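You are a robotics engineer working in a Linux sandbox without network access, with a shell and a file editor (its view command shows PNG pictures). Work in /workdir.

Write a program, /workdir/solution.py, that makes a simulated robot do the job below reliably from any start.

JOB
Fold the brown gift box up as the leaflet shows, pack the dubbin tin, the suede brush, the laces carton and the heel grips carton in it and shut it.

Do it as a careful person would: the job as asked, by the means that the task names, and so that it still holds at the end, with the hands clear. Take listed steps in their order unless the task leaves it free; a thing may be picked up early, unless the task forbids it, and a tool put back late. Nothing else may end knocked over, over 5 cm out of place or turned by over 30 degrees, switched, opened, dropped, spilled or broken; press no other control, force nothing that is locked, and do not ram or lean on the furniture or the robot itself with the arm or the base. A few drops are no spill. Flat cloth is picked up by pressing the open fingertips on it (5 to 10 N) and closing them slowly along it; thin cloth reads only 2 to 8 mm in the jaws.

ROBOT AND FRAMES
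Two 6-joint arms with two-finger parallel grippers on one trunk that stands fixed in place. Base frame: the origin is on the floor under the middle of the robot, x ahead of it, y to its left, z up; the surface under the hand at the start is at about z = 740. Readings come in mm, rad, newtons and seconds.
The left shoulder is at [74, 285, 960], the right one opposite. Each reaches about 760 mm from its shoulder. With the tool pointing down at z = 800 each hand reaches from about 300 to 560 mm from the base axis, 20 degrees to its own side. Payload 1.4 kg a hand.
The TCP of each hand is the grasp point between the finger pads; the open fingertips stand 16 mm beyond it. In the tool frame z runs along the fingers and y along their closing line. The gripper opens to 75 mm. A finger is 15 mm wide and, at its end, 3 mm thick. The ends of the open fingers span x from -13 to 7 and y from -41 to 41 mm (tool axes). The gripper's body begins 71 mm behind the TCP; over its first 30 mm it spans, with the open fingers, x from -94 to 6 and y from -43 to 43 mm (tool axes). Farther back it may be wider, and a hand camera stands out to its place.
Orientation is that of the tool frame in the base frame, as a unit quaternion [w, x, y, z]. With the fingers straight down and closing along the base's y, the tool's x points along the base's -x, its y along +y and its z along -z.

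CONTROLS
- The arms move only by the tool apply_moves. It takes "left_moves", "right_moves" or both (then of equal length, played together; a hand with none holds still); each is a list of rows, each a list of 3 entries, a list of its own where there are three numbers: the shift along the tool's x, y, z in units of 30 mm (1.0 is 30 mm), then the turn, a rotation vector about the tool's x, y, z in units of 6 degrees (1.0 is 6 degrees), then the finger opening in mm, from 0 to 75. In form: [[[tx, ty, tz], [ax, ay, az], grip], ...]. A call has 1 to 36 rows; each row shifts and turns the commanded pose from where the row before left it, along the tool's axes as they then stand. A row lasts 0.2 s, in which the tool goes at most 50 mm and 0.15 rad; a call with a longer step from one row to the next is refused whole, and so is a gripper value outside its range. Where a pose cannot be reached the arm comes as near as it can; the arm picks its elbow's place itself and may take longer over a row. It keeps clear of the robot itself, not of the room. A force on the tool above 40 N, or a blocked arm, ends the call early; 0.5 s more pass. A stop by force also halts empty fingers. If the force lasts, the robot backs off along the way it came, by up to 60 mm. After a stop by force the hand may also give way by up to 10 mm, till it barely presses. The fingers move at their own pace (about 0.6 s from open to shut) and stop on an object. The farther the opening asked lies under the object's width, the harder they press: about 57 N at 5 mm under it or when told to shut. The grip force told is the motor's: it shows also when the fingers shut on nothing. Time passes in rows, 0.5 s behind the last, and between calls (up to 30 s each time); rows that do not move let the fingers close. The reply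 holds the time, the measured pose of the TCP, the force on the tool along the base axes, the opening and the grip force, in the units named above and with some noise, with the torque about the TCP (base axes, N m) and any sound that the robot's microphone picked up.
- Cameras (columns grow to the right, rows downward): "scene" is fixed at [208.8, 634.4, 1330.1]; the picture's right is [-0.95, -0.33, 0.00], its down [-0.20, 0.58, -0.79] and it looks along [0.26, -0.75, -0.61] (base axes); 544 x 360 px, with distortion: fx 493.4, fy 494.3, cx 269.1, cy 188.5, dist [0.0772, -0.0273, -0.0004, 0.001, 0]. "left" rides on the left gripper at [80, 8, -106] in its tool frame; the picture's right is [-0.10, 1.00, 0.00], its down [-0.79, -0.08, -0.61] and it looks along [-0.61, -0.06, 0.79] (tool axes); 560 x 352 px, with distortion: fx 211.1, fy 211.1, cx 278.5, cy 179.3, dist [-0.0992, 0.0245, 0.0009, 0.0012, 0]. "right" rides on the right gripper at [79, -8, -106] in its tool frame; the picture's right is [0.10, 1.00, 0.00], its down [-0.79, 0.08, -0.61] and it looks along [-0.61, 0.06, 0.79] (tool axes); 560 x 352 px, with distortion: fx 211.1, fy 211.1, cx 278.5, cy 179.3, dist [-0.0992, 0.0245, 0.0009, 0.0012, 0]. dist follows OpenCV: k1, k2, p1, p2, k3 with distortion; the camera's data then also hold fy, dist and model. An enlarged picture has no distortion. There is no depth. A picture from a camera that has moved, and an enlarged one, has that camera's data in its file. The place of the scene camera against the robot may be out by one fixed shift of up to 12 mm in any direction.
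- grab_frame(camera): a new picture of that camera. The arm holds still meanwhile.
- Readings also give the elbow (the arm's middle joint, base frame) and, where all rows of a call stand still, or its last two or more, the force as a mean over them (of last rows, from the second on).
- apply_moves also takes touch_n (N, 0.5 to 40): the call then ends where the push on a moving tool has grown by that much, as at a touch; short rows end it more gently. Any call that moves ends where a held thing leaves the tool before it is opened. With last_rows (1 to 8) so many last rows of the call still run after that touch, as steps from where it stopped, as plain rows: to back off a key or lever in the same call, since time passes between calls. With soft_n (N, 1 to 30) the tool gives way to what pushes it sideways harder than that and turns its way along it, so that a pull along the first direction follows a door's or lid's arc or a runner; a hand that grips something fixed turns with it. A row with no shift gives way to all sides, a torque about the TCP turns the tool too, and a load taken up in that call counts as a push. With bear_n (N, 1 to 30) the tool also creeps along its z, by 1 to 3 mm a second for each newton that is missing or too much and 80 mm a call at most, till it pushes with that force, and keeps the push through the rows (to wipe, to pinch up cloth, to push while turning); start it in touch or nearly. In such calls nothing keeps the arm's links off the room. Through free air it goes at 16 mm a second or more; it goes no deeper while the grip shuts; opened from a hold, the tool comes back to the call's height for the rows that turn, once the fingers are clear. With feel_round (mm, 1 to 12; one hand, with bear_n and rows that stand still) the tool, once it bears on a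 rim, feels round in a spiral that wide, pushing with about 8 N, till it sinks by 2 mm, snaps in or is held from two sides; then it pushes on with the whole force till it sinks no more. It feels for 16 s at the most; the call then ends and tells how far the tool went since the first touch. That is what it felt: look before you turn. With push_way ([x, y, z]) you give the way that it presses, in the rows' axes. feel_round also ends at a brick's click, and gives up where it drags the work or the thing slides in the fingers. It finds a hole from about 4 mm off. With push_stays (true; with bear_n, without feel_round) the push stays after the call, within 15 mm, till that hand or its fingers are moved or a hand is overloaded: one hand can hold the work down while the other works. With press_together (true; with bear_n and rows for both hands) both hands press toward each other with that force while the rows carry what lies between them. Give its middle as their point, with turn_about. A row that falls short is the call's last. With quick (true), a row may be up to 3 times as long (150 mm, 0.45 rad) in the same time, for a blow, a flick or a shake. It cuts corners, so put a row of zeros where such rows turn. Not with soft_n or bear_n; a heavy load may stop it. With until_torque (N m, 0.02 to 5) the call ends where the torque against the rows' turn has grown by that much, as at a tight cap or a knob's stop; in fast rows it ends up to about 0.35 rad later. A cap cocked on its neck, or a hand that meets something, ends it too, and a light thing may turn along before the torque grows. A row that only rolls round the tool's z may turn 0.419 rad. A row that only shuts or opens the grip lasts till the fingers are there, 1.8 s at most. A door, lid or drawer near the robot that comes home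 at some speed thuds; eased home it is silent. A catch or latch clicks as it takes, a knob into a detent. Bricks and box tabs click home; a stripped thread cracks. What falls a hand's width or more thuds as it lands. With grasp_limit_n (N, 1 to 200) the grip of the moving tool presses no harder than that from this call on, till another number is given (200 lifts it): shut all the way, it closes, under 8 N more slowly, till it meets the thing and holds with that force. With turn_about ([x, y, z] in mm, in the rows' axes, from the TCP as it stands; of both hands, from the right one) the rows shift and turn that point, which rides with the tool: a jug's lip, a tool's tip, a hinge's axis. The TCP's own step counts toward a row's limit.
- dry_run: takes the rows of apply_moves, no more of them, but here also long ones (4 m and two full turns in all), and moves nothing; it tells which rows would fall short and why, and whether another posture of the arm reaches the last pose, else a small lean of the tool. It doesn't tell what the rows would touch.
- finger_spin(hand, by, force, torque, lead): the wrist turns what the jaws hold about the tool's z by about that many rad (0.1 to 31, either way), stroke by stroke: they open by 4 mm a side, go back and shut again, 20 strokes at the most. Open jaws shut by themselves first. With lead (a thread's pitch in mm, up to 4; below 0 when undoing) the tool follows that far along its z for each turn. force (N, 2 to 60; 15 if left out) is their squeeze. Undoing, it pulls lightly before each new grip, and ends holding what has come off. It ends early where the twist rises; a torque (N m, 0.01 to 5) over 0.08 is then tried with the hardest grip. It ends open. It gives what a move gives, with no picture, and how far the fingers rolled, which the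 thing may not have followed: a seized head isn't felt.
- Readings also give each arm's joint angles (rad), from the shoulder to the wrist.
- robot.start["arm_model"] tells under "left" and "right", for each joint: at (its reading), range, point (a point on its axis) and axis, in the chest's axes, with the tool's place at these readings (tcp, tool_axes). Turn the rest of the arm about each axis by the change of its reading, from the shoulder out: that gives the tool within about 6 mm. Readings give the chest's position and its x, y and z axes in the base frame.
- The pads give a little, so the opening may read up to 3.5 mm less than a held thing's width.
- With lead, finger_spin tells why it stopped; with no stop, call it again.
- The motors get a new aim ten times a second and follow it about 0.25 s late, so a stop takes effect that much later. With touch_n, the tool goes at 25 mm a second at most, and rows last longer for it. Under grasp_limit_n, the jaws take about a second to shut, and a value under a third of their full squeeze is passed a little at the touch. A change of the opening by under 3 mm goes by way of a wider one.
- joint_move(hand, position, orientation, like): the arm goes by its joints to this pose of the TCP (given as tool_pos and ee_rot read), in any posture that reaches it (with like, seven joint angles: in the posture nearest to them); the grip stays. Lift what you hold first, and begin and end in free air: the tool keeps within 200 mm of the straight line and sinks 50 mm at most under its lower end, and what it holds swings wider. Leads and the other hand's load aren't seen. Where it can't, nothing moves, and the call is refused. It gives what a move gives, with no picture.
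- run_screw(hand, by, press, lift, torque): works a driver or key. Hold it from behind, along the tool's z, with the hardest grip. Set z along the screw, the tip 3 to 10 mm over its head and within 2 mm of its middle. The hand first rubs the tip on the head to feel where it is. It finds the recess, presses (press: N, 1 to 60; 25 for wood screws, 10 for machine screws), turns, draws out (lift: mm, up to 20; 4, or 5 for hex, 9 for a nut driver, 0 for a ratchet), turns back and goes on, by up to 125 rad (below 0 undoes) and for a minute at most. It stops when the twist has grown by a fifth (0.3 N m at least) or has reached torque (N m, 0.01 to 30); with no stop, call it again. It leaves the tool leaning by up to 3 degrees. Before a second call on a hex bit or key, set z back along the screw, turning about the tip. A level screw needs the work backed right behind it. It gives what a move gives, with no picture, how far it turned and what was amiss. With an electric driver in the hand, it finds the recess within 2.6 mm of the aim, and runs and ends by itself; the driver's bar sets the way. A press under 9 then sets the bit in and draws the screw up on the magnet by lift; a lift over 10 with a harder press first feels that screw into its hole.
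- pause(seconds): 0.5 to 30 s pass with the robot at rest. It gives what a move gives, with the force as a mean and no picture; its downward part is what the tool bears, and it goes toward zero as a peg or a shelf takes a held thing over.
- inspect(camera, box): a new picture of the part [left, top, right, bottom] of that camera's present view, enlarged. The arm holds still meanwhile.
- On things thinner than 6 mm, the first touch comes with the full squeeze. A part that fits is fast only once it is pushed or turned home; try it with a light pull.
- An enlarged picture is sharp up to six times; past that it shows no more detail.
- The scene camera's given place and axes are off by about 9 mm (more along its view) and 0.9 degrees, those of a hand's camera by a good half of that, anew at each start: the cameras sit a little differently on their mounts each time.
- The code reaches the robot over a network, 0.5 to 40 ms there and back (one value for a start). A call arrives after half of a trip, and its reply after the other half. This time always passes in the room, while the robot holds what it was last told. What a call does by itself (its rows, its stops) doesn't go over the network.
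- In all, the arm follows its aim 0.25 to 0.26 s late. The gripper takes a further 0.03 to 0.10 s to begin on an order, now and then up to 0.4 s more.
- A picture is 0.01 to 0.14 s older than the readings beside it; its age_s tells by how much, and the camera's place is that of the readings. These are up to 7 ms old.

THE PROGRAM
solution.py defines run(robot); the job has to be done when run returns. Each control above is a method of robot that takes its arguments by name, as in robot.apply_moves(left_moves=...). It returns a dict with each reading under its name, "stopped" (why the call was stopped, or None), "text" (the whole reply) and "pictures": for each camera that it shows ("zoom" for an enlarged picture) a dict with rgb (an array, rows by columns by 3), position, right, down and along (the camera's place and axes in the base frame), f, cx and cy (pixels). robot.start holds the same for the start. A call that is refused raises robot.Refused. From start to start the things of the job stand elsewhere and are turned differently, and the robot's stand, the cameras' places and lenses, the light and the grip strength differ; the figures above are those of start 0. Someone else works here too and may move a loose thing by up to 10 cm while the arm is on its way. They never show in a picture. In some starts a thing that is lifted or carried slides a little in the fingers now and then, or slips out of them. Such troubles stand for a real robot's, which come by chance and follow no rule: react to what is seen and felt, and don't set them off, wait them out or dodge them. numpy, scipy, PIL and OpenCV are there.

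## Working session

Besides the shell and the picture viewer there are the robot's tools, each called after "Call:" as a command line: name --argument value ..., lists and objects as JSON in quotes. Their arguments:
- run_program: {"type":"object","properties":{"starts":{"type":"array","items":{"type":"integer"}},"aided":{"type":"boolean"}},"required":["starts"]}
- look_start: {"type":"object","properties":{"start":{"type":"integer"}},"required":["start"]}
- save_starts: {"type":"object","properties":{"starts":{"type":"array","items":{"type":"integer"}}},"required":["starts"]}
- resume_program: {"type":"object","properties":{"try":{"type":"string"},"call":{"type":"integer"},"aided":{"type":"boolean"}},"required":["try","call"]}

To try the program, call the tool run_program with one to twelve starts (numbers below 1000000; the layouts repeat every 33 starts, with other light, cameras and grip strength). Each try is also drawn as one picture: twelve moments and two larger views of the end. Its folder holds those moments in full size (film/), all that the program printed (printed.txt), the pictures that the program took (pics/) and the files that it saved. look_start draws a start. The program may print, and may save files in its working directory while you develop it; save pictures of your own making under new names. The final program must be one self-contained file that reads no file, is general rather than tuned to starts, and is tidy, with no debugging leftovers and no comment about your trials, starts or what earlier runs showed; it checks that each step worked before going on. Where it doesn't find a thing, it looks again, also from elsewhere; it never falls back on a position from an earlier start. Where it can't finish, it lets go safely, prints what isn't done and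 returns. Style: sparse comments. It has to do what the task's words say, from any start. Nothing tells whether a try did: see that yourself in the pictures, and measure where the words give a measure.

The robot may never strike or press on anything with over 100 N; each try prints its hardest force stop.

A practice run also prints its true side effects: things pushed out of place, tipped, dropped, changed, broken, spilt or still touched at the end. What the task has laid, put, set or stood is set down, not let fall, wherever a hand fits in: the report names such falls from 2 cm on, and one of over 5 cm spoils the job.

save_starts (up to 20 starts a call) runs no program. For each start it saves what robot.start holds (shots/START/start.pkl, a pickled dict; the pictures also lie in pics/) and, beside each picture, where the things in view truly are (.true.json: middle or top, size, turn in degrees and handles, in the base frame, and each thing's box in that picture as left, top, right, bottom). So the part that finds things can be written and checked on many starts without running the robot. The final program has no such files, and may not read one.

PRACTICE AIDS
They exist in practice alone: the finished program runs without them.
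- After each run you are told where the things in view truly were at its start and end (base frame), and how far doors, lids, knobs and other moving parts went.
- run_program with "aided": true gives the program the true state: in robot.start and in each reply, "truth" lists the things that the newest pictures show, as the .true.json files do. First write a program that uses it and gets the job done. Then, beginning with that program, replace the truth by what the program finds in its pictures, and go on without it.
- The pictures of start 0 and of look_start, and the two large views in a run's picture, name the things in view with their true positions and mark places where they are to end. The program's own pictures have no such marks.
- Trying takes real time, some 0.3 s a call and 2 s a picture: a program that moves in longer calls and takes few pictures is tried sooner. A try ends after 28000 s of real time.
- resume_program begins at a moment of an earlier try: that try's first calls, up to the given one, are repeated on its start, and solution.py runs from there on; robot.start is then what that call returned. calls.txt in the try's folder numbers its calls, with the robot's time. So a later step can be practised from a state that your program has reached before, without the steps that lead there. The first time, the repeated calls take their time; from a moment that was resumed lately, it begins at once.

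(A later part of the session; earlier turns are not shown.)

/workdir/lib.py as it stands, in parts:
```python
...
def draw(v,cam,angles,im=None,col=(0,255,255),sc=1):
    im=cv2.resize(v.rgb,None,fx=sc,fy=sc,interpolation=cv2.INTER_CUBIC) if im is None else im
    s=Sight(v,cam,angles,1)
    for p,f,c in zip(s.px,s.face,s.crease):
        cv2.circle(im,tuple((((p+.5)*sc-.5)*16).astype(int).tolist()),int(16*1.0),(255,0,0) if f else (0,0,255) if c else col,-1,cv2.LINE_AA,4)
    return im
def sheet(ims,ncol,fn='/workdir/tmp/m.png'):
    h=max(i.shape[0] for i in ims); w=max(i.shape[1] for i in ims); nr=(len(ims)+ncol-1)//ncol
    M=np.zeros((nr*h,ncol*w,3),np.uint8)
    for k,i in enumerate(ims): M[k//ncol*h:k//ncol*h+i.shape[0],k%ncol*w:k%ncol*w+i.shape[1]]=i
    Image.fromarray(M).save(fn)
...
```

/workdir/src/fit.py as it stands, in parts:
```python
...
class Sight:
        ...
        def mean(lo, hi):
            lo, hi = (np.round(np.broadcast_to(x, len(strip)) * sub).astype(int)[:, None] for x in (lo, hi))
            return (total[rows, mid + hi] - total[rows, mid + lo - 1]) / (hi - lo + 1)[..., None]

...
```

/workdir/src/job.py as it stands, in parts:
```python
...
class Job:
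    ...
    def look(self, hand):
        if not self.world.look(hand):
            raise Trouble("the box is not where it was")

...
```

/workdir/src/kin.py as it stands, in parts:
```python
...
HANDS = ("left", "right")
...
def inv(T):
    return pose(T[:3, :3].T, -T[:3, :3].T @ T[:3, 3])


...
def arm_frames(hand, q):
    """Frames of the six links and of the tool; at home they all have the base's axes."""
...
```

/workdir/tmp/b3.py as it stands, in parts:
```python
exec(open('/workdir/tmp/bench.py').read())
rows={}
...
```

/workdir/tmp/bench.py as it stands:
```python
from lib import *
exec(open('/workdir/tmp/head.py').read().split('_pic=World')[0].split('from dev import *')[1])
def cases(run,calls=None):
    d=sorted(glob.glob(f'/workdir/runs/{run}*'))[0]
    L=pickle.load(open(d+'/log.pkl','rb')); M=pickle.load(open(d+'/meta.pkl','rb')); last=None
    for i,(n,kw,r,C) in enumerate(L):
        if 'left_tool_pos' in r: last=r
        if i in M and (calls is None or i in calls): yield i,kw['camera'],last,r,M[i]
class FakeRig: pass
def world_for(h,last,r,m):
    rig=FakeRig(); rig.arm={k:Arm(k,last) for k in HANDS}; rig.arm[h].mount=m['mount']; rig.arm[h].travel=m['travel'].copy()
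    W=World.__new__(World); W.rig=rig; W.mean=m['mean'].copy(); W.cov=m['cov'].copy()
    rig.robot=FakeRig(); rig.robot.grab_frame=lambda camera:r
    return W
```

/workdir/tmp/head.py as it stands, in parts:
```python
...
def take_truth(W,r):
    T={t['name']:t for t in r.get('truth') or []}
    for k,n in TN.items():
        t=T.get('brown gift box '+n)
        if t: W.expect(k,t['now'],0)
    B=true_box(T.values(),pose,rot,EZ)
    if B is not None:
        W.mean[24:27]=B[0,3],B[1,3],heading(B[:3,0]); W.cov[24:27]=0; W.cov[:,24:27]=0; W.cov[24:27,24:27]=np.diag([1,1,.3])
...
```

View /workdir/tmp/m.png

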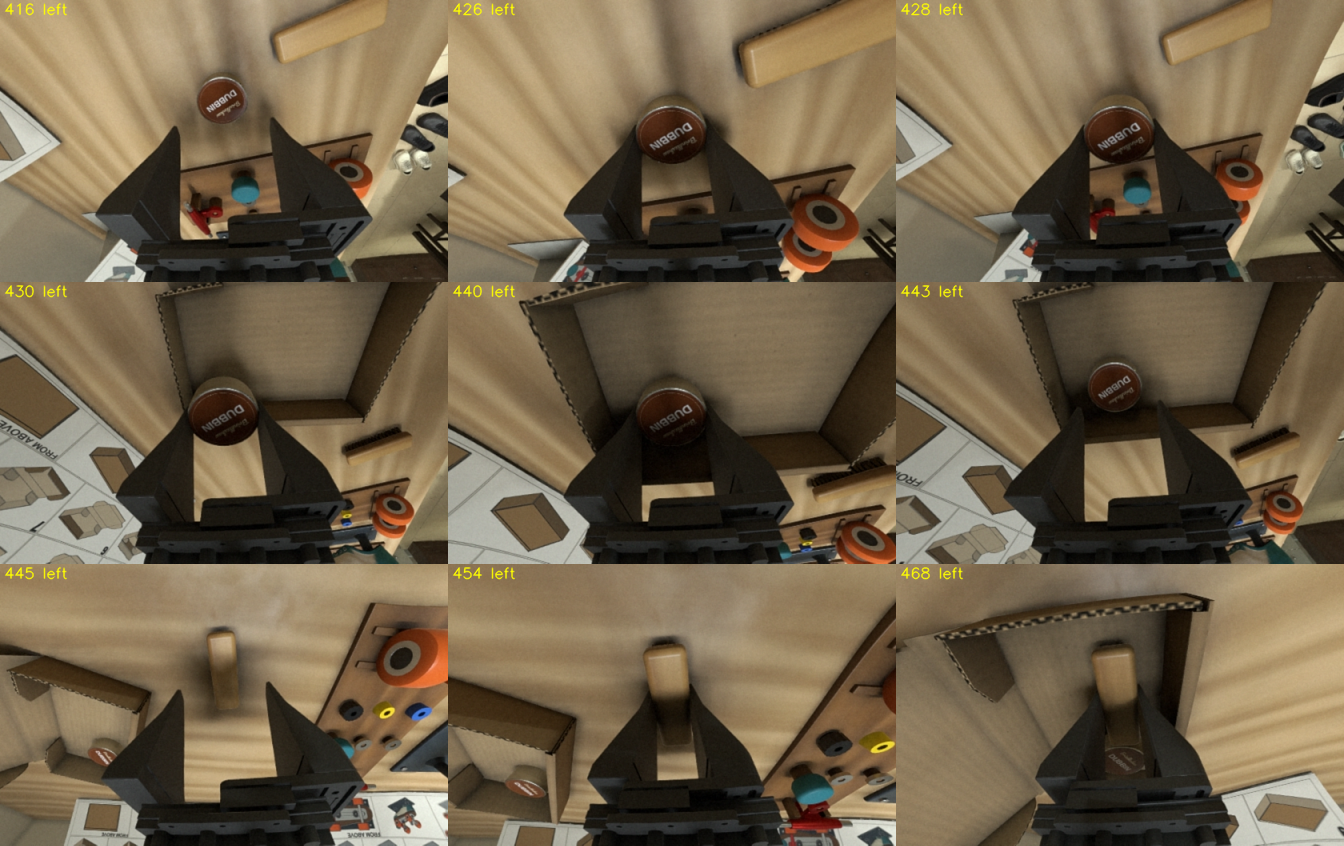

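```bash
cd /workdir && ./py - <<'E'
exec(open('/workdir/tmp/bench.py').read())
ims=[]
for i,h,last,r,m in cases('067',(430,445,458)):
    W=world_for(h,last,r,m); take_truth(W,r)
    a=W.rig.arm[h]; k=12*HANDS.index(h)
    cam0=inv(W.box)@arm_frames(h,a.q+np.radians(W.mean[k:k+6]+W.mean[k+6:k+12]))[-1]@a.mount
    print(W.mean[:12],np.sqrt(np.diag(W.cov))[:12],np.degrees(a.q))
    ok=W.look(h); print(ok,W.fit.quality,W.fit.count,W.fit.x,(W.seen[0][0]@inv(a.mount))[:3,3]-(cam0@inv(a.mount))[:3,3])
    ims+=[draw(W.view,cam0,W.angles,sc=1.3),draw(W.view,W.seen[0][0],W.seen[1],sc=1.3)]
sheet(ims[:4],2)
E
```

```text
[ 1.7 -1.5  2.6 -3.7  2.7 -0.3  0.   0.  -0.  -0.  -0.   0. ] [0.1 0.1 0.3 0.3 0.3 0.3 0.3 0.2 0.3 0.8 0.7 0.9] [ 29.8  70.4  29.2  83.   87.4 100.9]
True 0.40031763911247253 131 [-1.2 -1.9 -1.7 -0.4  0.2 -0.3 -0.5 -0.2  0.3] [-3.8  5.5  6.8]
[ 1.6 -1.6  2.6 -3.7  2.7 -0.4 -0.4 -0.5 -0.4 -0.3  0.1 -0.3] [0.1 0.1 0.3 0.3 0.2 0.3 0.2 0.2 0.3 0.3 0.4 0.5] [ 17.9  23.3 113.9  46.6  87.7  27.8]
True 0.43715834617614746 144 [ 0.1 -0.4 -0.4 -0.  -1.2 -0.5  0.1  0.1  0. ] [ 3.2 -4.2 -2.1]
[ 1.6 -1.5  2.5 -3.7  2.7 -0.4 -0.1 -0.1 -0.1 -0.  -0.4 -0.5] [0.1 0.1 0.2 0.3 0.2 0.3 0.2 0.2 0.2 0.5 0.3 0.5] [35.  54.9 58.6 69.1 87.1 15.1]
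True 0.4369554817676544 176 [-1.   0.5  0.4  0.1  0.4 -0.1 -0.3 -0.2  0.1] [-3.3 -1.1 -2.6]
```

View /workdir/tmp/m.png

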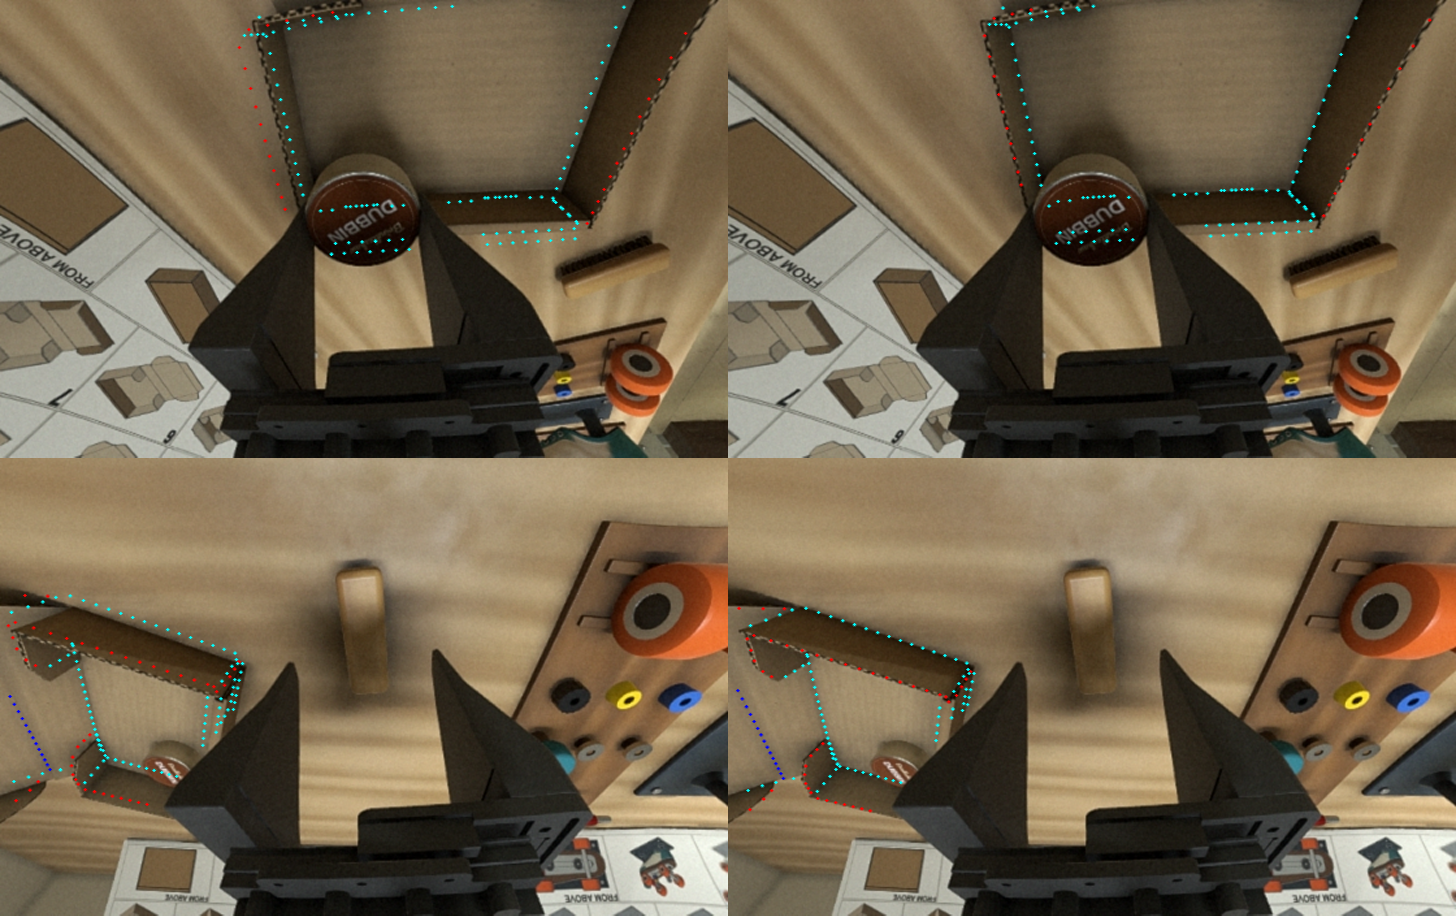

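```bash
cd /workdir; cat order.txt; wc -l src/*.py tmp/e.py tmp/head.py; cat src/kin.py src/model.py
```

```text
kin model motion fit world plan moves job
  291 src/fit.py
  345 src/job.py
  115 src/kin.py
  111 src/model.py
  166 src/motion.py
  394 src/moves.py
  108 src/plan.py
   98 src/world.py
  114 tmp/e.py
   82 tmp/head.py
 1824 total
import math
import re
from itertools import product

import cv2
import numpy as np
from scipy import ndimage
from scipy.optimize import least_squares
from scipy.spatial.distance import cdist
from scipy.spatial.transform import Rotation

# ---------------------------------------------------------------- geometry

EX, EY, EZ = np.eye(3)
DOWN = np.diag([-1.0, 1.0, -1.0])
HANDS = ("left", "right")
SIDE = {"left": 1, "right": -1}
OTHER = {"left": "right", "right": "left"}


def vec(*a):
    return np.array(a, float)


def unit(v):
    return np.asarray(v, float) / np.linalg.norm(v)


def rotv(v):
    return cv2.Rodrigues(np.asarray(v, float))[0]


def logr(R):
    return Rotation.from_matrix(R).as_rotvec()


def rot(axis, deg):
    return rotv(unit(axis) * math.radians(deg))


def pose(R=None, p=None):
    T = np.eye(4)
    if R is not None:
        T[:3, :3] = R
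    if p is not None:
        T[:3, 3] = p
    return T


def inv(T):
    return pose(T[:3, :3].T, -T[:3, :3].T @ T[:3, 3])


def move_pts(T, P):
    return np.asarray(P, float) @ T[:3, :3].T + T[:3, 3]


def about(point, axis, deg):
    R = rot(axis, deg)
    return pose(R, np.asarray(point, float) - R @ point)


def blend(A, B, t):
    return pose(A[:3, :3] @ rotv(t * logr(A[:3, :3].T @ B[:3, :3])), A[:3, 3] + t * (B[:3, 3] - A[:3, 3]))


def gap(A, B):
    return np.linalg.norm(A[:3, 3] - B[:3, 3]), math.degrees(np.linalg.norm(logr(A[:3, :3].T @ B[:3, :3])))


def wrap(deg):
    return (deg + 180) % 360 - 180


def heading(v):
    return math.degrees(math.atan2(v[1], v[0]))


# ---------------------------------------------------------------- arm model

LOW = vec(-2.583, -1.535, 0.035, -1.535, 0.035, -2.059)
HIGH = vec(2.583, 2.059, 3.054, 1.535, 3.106, 2.059)
UPPER, FORE, FORE_BEND = 264.0, math.hypot(245, 60), math.atan2(60, 245)


def arm_frames(hand, q):
    """Frames of the six links and of the tool; at home they all have the base's axes."""
    s = SIDE[hand]
    axes = (-s * EZ, EY, EY, EY, s * EX, s * EZ)
    steps = ((60, 300 * s, 960), (20, 0, 0), (0, 0, 264), (245, 0, 60), (0, 0, -74), (0, 0, 0))
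    home = (0, 0, math.pi / 2, math.pi / 2, math.pi / 2, 0)
    T, out = np.eye(4), []
    for axis, step, a, a0 in zip(axes, steps, q, home):
        T = T @ pose(rotv(axis * (a - a0)), step)
        out.append(T)
    return out + [T @ pose(DOWN, (-44, 0, -166.3))]


def joints_for(hand, T):
    """Joint angles for a tool pose, and the least room to a limit (rad; below 0 if out of reach)."""
    s = SIDE[hand]
    x, z = T[:3, 0], T[:3, 2]
    w = T[:3, 3] - 44 * x - 166.3 * z - vec(60, 300 * s, 960)
    yaw = math.atan2(w[1], w[0])
    out, n = vec(math.cos(yaw), math.sin(yaw), 0), vec(-math.sin(yaw), math.cos(yaw), 0)
    pitch = math.atan2(-z @ out, -z[2])
    r, h = w @ out - 20 + 74 * math.sin(pitch), w[2] + 74 * math.cos(pitch)
    c = (r * r + h * h - UPPER ** 2 - FORE ** 2) / (2 * UPPER * FORE)
    bend = math.acos(min(max(c, -1), 1))
    q2 = math.pi / 2 - math.atan2(h, r) - math.atan2(FORE * math.sin(bend), UPPER + FORE * math.cos(bend))
    q3 = bend + FORE_BEND
    lean = math.asin(min(max(z @ n, -1), 1))
    local = (rotv(EZ * yaw) @ rotv(EY * pitch) @ rotv(EX * lean)).T @ -x
    q = vec(-s * yaw, q2, q3, pitch - q2 - q3 + math.pi, math.pi / 2 + s * lean, s * math.atan2(local[1], local[0]))
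    return q, min((q - LOW).min(), (HIGH - q).min(), (0.97 - c) * 3)


# ---------------------------------------------------------------- the box

# Box frame: origin under the middle of the base, x toward the lid, y to the left, z up.
TABLE, CARD = 740.0, 3.0


def mirrored(half):
    return half + [(u, -v) for u, v in half[::-1]]


# name: parent, a point of the crease, its axis, outline on the flat blank
PANELS = {
    "base": (None, (0, 0), (0, 0), mirrored([(67.5, 101.5), (-67.5, 101.5)])),
    "front": ("base", (-67.5, 0), (0, 1), mirrored([(-67.5, 101.5), (-110.5, 101.5)])),
    "rim": ("front", (-110.5, 0), (0, 1), mirrored([(-110.5, 97.8), (-117.4, 97.5)])),
    "inner": ("rim", (-117.4, 0), (0, 1), mirrored([(-117.4, 97.5), (-156.4, 94.5), (-156.4, 72.5), (-159.4, 70.5),
                                                    (-159.4, 39.5), (-156.4, 37.2)])),
    "back": ("base", (67.5, 0), (0, -1), mirrored([(110.5, 100.2), (67.5, 100.2)])),
    "lid": ("back", (110.5, 0), (0, -1), mirrored([(235.5, 97), (110.5, 97)])),
    "flap": ("lid", (235.5, 0), (0, -1), mirrored([(269.5, 80.1), (235.5, 90.8)])),
}
for _s in (1, -1):
    for _name, _parent, _point, _axis, _outline in (
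            ("side", "base", (0, 101.5), (_s, 0), [(64.2, 101.5), (64.2, 142.6), (-64.2, 142.6), (-64.2, 101.5)]),
            ("front ear", ("side", _s), (-64.2, 123), (0, 1),
             [(-64.2, 103.5), (-64.2, 141.1), (-99.5, 141.1), (-118.7, 130.7), (-118.7, 103.5)]),
            ("back ear", ("side", _s), (64.2, 123), (0, -1),
             [(64.2, 103.5), (113.7, 103.5), (113.7, 130.6), (94.2, 141.1), (64.2, 141.1)]),
            ("wing", "lid", (173, 97), (_s, 0),
             [(228, 97), (214, 130.8), (154, 130.8), (140, 124), (130, 117.3), (122.6, 110.5), (118, 103.7),
              (116.3, 97)])):
        PANELS[_name, _s] = (_parent, (_point[0], _point[1] * _s), _axis, [(u, v * _s) for u, v in _outline][::_s])
SLOTS = [[(-57.7, 37.2 * s), (-57.7, 73.5 * s), (-62.5, 73.5 * s), (-62.5, 37.2 * s)] for s in (1, -1)]

# name: length, width, height; its place in the box and the way its length runs there
ITEMS = {
    "dubbin tin": ((54, 54, 22), (-18, 51, 0)),
    "suede brush": ((90, 28, 26), (-24, -38, 90)),
    "laces carton": ((75, 30, 18), (33, 44, 90)),
    "heel grips carton": ((62, 36, 18), (29, -46, 90)),
}


def lying(place, z=TABLE):
    return pose(rot(EZ, place[2]), (place[0], place[1], z))


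def block(name, T):
    length, width, height = ITEMS[name][0]
    return T, np.array([(-length / 2, -width / 2, 0), (length / 2, width / 2, height)])


def panel_pose(name, angles):
    """Takes points of the flat blank to where the folds (degrees) put that panel, in the box frame."""
    parent, point, axis, _ = PANELS[name]
    if parent is None:
        return np.eye(4)
    return panel_pose(parent, angles) @ about((*point, CARD / 2), (*axis, 0), angles.get(name, 0.0))


# ---------------------------------------------------------------- pictures

class View:
    def __init__(self, pic):
        self.rgb = pic["rgb"]
        u, _, vt = np.linalg.svd(np.array([pic["right"], pic["down"], pic["along"]], float).T)
        self.T = pose(u @ vt, pic["position"])
        self.f = vec(pic["f"], pic.get("fy", pic["f"]))
        self.c = vec(pic["cx"], pic["cy"])
        self.dist = np.array(pic.get("dist", np.zeros(5)), float)
        self.size = vec(self.rgb.shape[1], self.rgb.shape[0])
        self.mask = self._tones = None

    def tones(self):
        """Log brightness, two log colour ratios, and the mask."""
        if self._tones is None:
            r, g, b = np.log(self.rgb.astype(np.float32) + 6).transpose(2, 0, 1)
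            mask = np.zeros_like(r) if self.mask is None else self.mask.astype(np.float32)
            self._tones = np.dstack([0.4 * r + 0.45 * g + 0.15 * b, r - g, g - b, mask])
        return self._tones

    def pixels(self, P, T=None):
        T = self.T if T is None else T
        d = (np.asarray(P, float) - T[:3, 3]) @ T[:3, :3]
        z = np.maximum(d[..., 2], 1e-3)
        x, y = d[..., 0] / z, d[..., 1] / z
        k1, k2, p1, p2, _ = self.dist
        r2 = np.minimum(x * x + y * y, 4.0)
        k = 1 + k1 * r2 + k2 * r2 * r2
        return np.stack([x * k + 2 * p1 * x * y + p2 * (r2 + 2 * x * x),
                         y * k + p1 * (r2 + 2 * y * y) + 2 * p2 * x * y], -1) * self.f + self.c

    def rays(self, px):
        d = (np.asarray(px, float) - self.c) / self.f
        x, y = d[..., 0], d[..., 1]
        k1, k2, p1, p2, _ = self.dist
        for _ in range(12 if k1 else 0):
            r2 = x * x + y * y
            k = 1 + k1 * r2 + k2 * r2 * r2
            x, y = ((d[..., 0] - 2 * p1 * x * y - p2 * (r2 + 2 * x * x)) / k,
                    (d[..., 1] - p1 * (r2 + 2 * y * y) - 2 * p2 * x * y) / k)
        return np.stack([x, y, np.ones_like(x)], -1) @ self.T[:3, :3].T

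    def on_level(self, px, z):
        d = self.rays(px)
        return self.T[:3, 3] + d * ((z - self.T[2, 3]) / d[..., 2])[..., None]

    def inside(self, px, margin=0):
        return ((px > margin) & (px < self.size - 1 - margin)).all(-1)
```

```bash
cd /workdir; cat src/motion.py src/plan.py
```

```text
# ---------------------------------------------------------------- motion

STIFF = vec(80, 80, 80, 10, 10, 10)                 # N m / rad
STICK = np.radians([0.3, 1.15, 1.0, 1.5, 1.4, 1.7])  # lag of each joint behind its aim, from friction
TIP = 16.0


class Trouble(Exception):
    pass


def jacobian(hand, q, point):
    s = SIDE[hand]
    axes = (-s * EZ, EY, EY, EY, s * EX, s * EZ)
    return np.array([np.cross(F[:3, :3] @ a, point - F[:3, 3]) for F, a in zip(arm_frames(hand, q), axes)]).T


def strain(hand, q, step):
    """How far the joints' aims have to lead for the step's force."""
    return jacobian(hand, q, move_pts(step.T, step.at)).T @ step.force / 1000 / STIFF if step.force.any() else 0 * q


class Step:
    """One row: the tool's true pose, the opening, and the force that the tool is to exert at a point of it."""

    def __init__(self, T, grip, force=(0, 0, 0), at=(0, 0, TIP)):
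        self.T, self.grip, self.force, self.at = T, float(grip), np.array(force, float), np.array(at, float)

    def moved(self, T):
        return Step(T @ self.T, self.grip, T[:3, :3] @ self.force, self.at)

    def slack(self, lift=0.0):
        return Step(pose(p=lift * EZ) @ self.T, self.grip, at=self.at)

    def toward(self, other, t):
        return Step(blend(self.T, other.T, t), self.grip + t * (other.grip - self.grip),
                    self.force + t * (other.force - self.force), self.at + t * (other.at - self.at))


class Arm:
    def __init__(self, hand, reading):
        self.hand = hand
        self.offset = np.zeros(6)  # true joint angles less the read ones
        self.mount = None
        self.update(reading)
        self.resync()
        self.travel = np.zeros(6)

    def resync(self):
        self.aim = self.read.copy()
        self.q_goal = self.q.copy()
        self.goal = Step(self.true(), min(self.width, 75))
        self.way, self.trim = np.zeros(6), np.zeros(6)

    def update(self, r):
        h = self.hand
        w, x, y, z = r[h + "_ee_rot"]
        self.q = np.array(r[h + "_joint angles"])[[0, 1, 3, 4, 5, 6]]
        self.read = pose(Rotation.from_quat([x, y, z, w]).as_matrix(), r[h + "_tool_pos"])
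        self.q += joints_for(h, self.read)[0] - self.q if abs(joints_for(h, self.read)[0] - self.q).max() < 0.02 else 0
        self.width = r[h + "_gripper_width"]
        self.force = np.array(r[h + "_ft_force"])

    def true(self):
        return arm_frames(self.hand, self.q + self.offset)[-1]

    def set_offset(self, offset):
        self.offset = offset
        self.goal = Step(arm_frames(self.hand, self.q_goal + offset)[-1], self.goal.grip, self.goal.force, self.goal.at)

    def room(self, T):
        """How far the joints stay from their limits at a true pose of the tool."""
        q, room = joints_for(self.hand, T)
        q = q - self.offset
        return min(room + 0.05, (q - LOW).min(), (HIGH - q).min())

    def aim_for(self, step):
        """The pose to command so that friction and the wanted force leave the tool at the step's pose."""
        q = joints_for(self.hand, step.T)[0] - self.offset
        self.way = np.clip(self.way + (q - self.q_goal) / math.radians(0.12), -1, 1)
        self.travel += abs(q - self.q_goal)
        self.trim *= np.exp(-abs(q - self.q_goal) / math.radians(8))
        self.q_goal, self.goal = q, step
        q = q + STICK * self.way + self.trim + strain(self.hand, q + self.offset, step)
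        return arm_frames(self.hand, np.clip(q, LOW + 0.01, HIGH - 0.01))[-1]


class Rig:
    def __init__(self, robot):
        self.robot = robot
        self.arm = {h: Arm(h, robot.start) for h in HANDS}
        self.last = robot.start
        self.slips = 0

    def note(self, reading):
        self.last = reading
        for arm in self.arm.values():
            arm.update(reading)

    def play(self, left=None, right=None, **options):
        paths = {h: p for h, p in (("left", left), ("right", right)) if p}
        count = max(len(p) for p in paths.values())
        for h, path in paths.items():
            if min(self.arm[h].room(s.T) for s in path) < -0.005:
                raise Trouble(f"the {h} hand cannot reach")
        rows, origin = {h: [] for h in paths}, []
        for k in range(count):
            steps = {h: p[min(k, len(p) - 1)] for h, p in paths.items()}
            aims = {h: self.arm[h].aim_for(s) for h, s in steps.items()}
            parts = max(math.ceil(max(d / 48, a / 8.3, 0.01)) for d, a in (gap(self.arm[h].aim, aims[h]) for h in paths))
            origin += [k] * parts
            for h in paths:
                arm = self.arm[h]
                first = arm.aim
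                for i in range(parts):
                    T = blend(first, aims[h], (i + 1) / parts)
                    D = inv(arm.aim) @ T
                    rows[h].append([(D[:3, 3] / 30).tolist(), (np.degrees(logr(D[:3, :3])) / 6).tolist(), steps[h].grip])
                    arm.aim = T
        for k in range(0, len(origin), 36):
            self.note(self.robot.apply_moves(**{h + "_moves": r[k:k + 36] for h, r in rows.items()}, **options))
            why = self.last["stopped"]
            if why:
                for h in paths:
                    self.arm[h].resync()
                if "left the tool" not in why:
                    raise Trouble(why)
                self.slips += 1
                done = origin[min(k + int(re.search(r"row (\d+)", self.last["text"]).group(1)), len(origin)) - 1]
                return self.play(**{h: p[min(done, len(p) - 1):] for h, p in paths.items()}, **options)
        return self.last

    def line(self, hand, *steps, speed=30.0, turn=6.0):
        """Rows from the arm's present goal through the steps."""
        out, a = [], self.arm[hand].goal
        for b in steps:
            d, ang = gap(a.T, b.T)
            n = math.ceil(max(d / speed, ang / turn, np.linalg.norm(b.force - a.force) / 4, 1))
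            out += [a.toward(b, (i + 1) / n) for i in range(n)]
            a = b
        return out

    def go(self, hand, *steps, **pace):
        return self.play(**{hand: self.line(hand, *steps, **pace)})

    def grip(self, hand, width, limit):
        arm = self.arm[hand]
        arm.goal = Step(arm.goal.T, width, arm.goal.force, arm.goal.at)
        self.note(self.robot.apply_moves(**{hand + "_moves": [[[0, 0, 0], [0, 0, 0], float(width)]]}, grasp_limit_n=limit))
        if self.last["stopped"]:
            arm.resync()

    def settle(self, hand, within=0.8, tries=3):
        """In free air: takes out what the joints have fallen short of the goal."""
        arm = self.arm[hand]
        for _ in range(tries):
            if np.linalg.norm(move_pts(arm.true(), arm.goal.at) - move_pts(arm.goal.T, arm.goal.at)) < within:
                return
            miss = arm.q_goal - arm.q
            far = abs(miss) > np.radians([0.05, 0.05, 0.05, 0.12, 0.12, 0.3])
            turned = far & (miss * arm.way < 0)
            arm.trim = np.where(turned, -(arm.trim + miss), np.where(far, arm.trim + miss, arm.trim))
            arm.way = np.where(far, np.sign(miss), arm.way)
            self.play(**{hand: [arm.goal]})


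# ---------------------------------------------------------------- room to move

# Balls (x, y, z, radius) on a finger, on the tool, on the wrist and on the forearm.
FINGER = np.array([(x, thick / 2, z, thick / 2) for z, thick, slant, count in (
    (14.5, 3, -4, 2), (5, 5, -13, 2), (-5, 7, -21, 3), (-16, 10, -28, 3), (-27, 14, -35, 3), (-39, 19, -45, 4), (-54, 24, -60, 4))
                   for x in np.linspace(slant + thick / 2, 6 - thick / 2, count)])
ON_TOOL = np.array([(x, y, -82, 13) for x in (-84, -57, -30, -4) for y in (-38, 0, 38)]
                   + [(-44, 0, z, 32) for z in (-115, -140, -166)]
                   + [(10, 0, -120, 10), (35, 0, -120, 10), (60, 0, -120, 10), (88, 0, -116, 22)], float)
ON_WRIST = np.array([(45, 0, -74, 33), (75, 0, -74, 33), (0, 0, -37, 36), (0, 0, 0, 44)], float)
ON_FOREARM = np.array([(245 * t, 0, 60 * t, 38) for t in (0, 0.2, 0.4, 0.6, 0.8)], float)
RADII = np.r_[FINGER[:, 3], FINGER[:, 3], ON_TOOL[:, 3], ON_WRIST[:, 3], ON_FOREARM[:, 3]]
ON_FINGER = np.arange(len(RADII)) < 2 * len(FINGER)
ON_CAMERA = np.r_[np.zeros(2 * len(FINGER)), ON_TOOL[:, 0] > 0, np.zeros(len(ON_WRIST) + len(ON_FOREARM))] > 0
BOUNDS = np.array([(*o.min(0), 0, *o.max(0), CARD) for o in OUTLINES]).reshape(-1, 2, 3)


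def hull(hand, q, grip):
    frames = arm_frames(hand, q)
    finger = FINGER[:, :3] + (0, grip / 2, 0)
    return np.r_[move_pts(frames[-1], np.r_[finger, finger * (1, -1, 1), ON_TOOL[:, :3]]),
                 move_pts(frames[3], ON_WRIST[:, :3]), move_pts(frames[2], ON_FOREARM[:, :3])]


def hull_at(hand, step):
    return hull(hand, joints_for(hand, step.T)[0], step.grip)


def apart(A, B):
    """The least gap between any of the hulls A and the hull B."""
    return (cdist(np.reshape(A, (-1, 3)), B).reshape(-1, len(RADII), len(RADII)) - RADII[:, None] - RADII).min()


def from_trunk(P):
    return np.where(P[:, 2] < 1000, P[:, 0] - RADII - np.where(ON_CAMERA, 135, 172), 99).min()


class Room:
    """What stands in the way of an arm: card, blocks (pose, corners), the table and the trunk."""

    def __init__(self, box, angles, blocks):
        card = list(zip(box @ all_panel_poses(angles), BOUNDS))
        self.frames = np.array([inv(T) for T, _ in card + blocks])
        self.bounds = np.array([b for _, b in card + blocks], float)
        self.lying = [k for k, (T, b) in enumerate(card) if move_pts(T, b)[:, 2].max() < TABLE + 6]

    def distances(self, P):
        local = P @ self.frames[:, :3, :3].transpose(0, 2, 1) + self.frames[:, None, :3, 3]
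        out = np.maximum(self.bounds[:, None, 0] - local, local - self.bounds[:, None, 1])
        return np.linalg.norm(np.maximum(out, 0), axis=2) + np.minimum(out.max(2), 0)

    def clearance(self, P, touching=None):
        """With touching, a list of panels, the fingers may touch these and whatever lies on the table."""
        d = self.distances(P) - RADII
        level = P[:, 2] - TABLE - RADII
        if touching is not None:
            d[np.ix_(self.lying + [NAMES.index(n) for n in touching], ON_FINGER)], level[ON_FINGER] = 99, 99
        return min(d.min(), level.min(), from_trunk(P))


class Trial:
    """Steps tried out on the model: merit is above 0 if the arm can do them, and grows with the room to spare."""

    def __init__(self, arm, steps, room, touching):
        hand, joints = arm.hand, []
        self.merit = 10.0
        for step in steps:
            self.merit = min(self.merit, math.degrees(arm.room(step.T)) - 2)
            if self.merit <= 0:
                return
        for step in steps:
            q = joints_for(hand, step.T)[0]
            aim = q + strain(hand, q, step)
            joints.append((q, aim, step.grip))
            self.merit = min(self.merit, math.degrees(np.minimum(aim - arm.offset - LOW, HIGH - aim + arm.offset).min()) - 1,
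                             2 * (23 - math.degrees(abs(aim - q).max())))
            if self.merit <= 0:
                return
        self.true = np.array([hull(hand, q, grip) for q, _, grip in joints])
        self.aimed = np.array([hull(hand, aim, grip) for _, aim, grip in joints])
        self.merit = min(self.merit, *(room.clearance(P, touching) - 3 for P in self.true), *map(from_trunk, self.aimed))

    def beside(self, other):
        """The same for these steps while the other arm stands at its first."""
        return min(apart(self.true, other.true[0]) - 12, apart(self.aimed, other.aimed[0]) - 24,
                   apart(self.aimed, other.true[0]) - 4)


def raised(hand, T, lift):
    """That much higher, and drawn in toward the shoulder if it has to be."""
    inward = unit((vec(60, 300 * SIDE[hand], 0) - T[:3, 3]) * (1, 1, 0))
    for back in range(0, 80, 10):
        out = pose(p=lift * EZ + back * inward) @ T
        if joints_for(hand, out)[1] > 0.03:
            break
    return out


def by_joints(hand, a, b, degrees=5.0):
    qa, qb = joints_for(hand, a.T)[0], joints_for(hand, b.T)[0]
    n = math.ceil(max(np.degrees(abs(qb - qa) / (0.8, 1, 1, 1.4, 1.4, 1.6)).max() / degrees, 1))
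    return [Step(arm_frames(hand, qa + (qb - qa) * (i + 1) / n)[-1], b.grip, at=b.at) for i in range(n - 1)] + [b]


def rest_step(hand):
    return Step(pose(DOWN, (270, 290 * SIDE[hand], 900)), 75)
```

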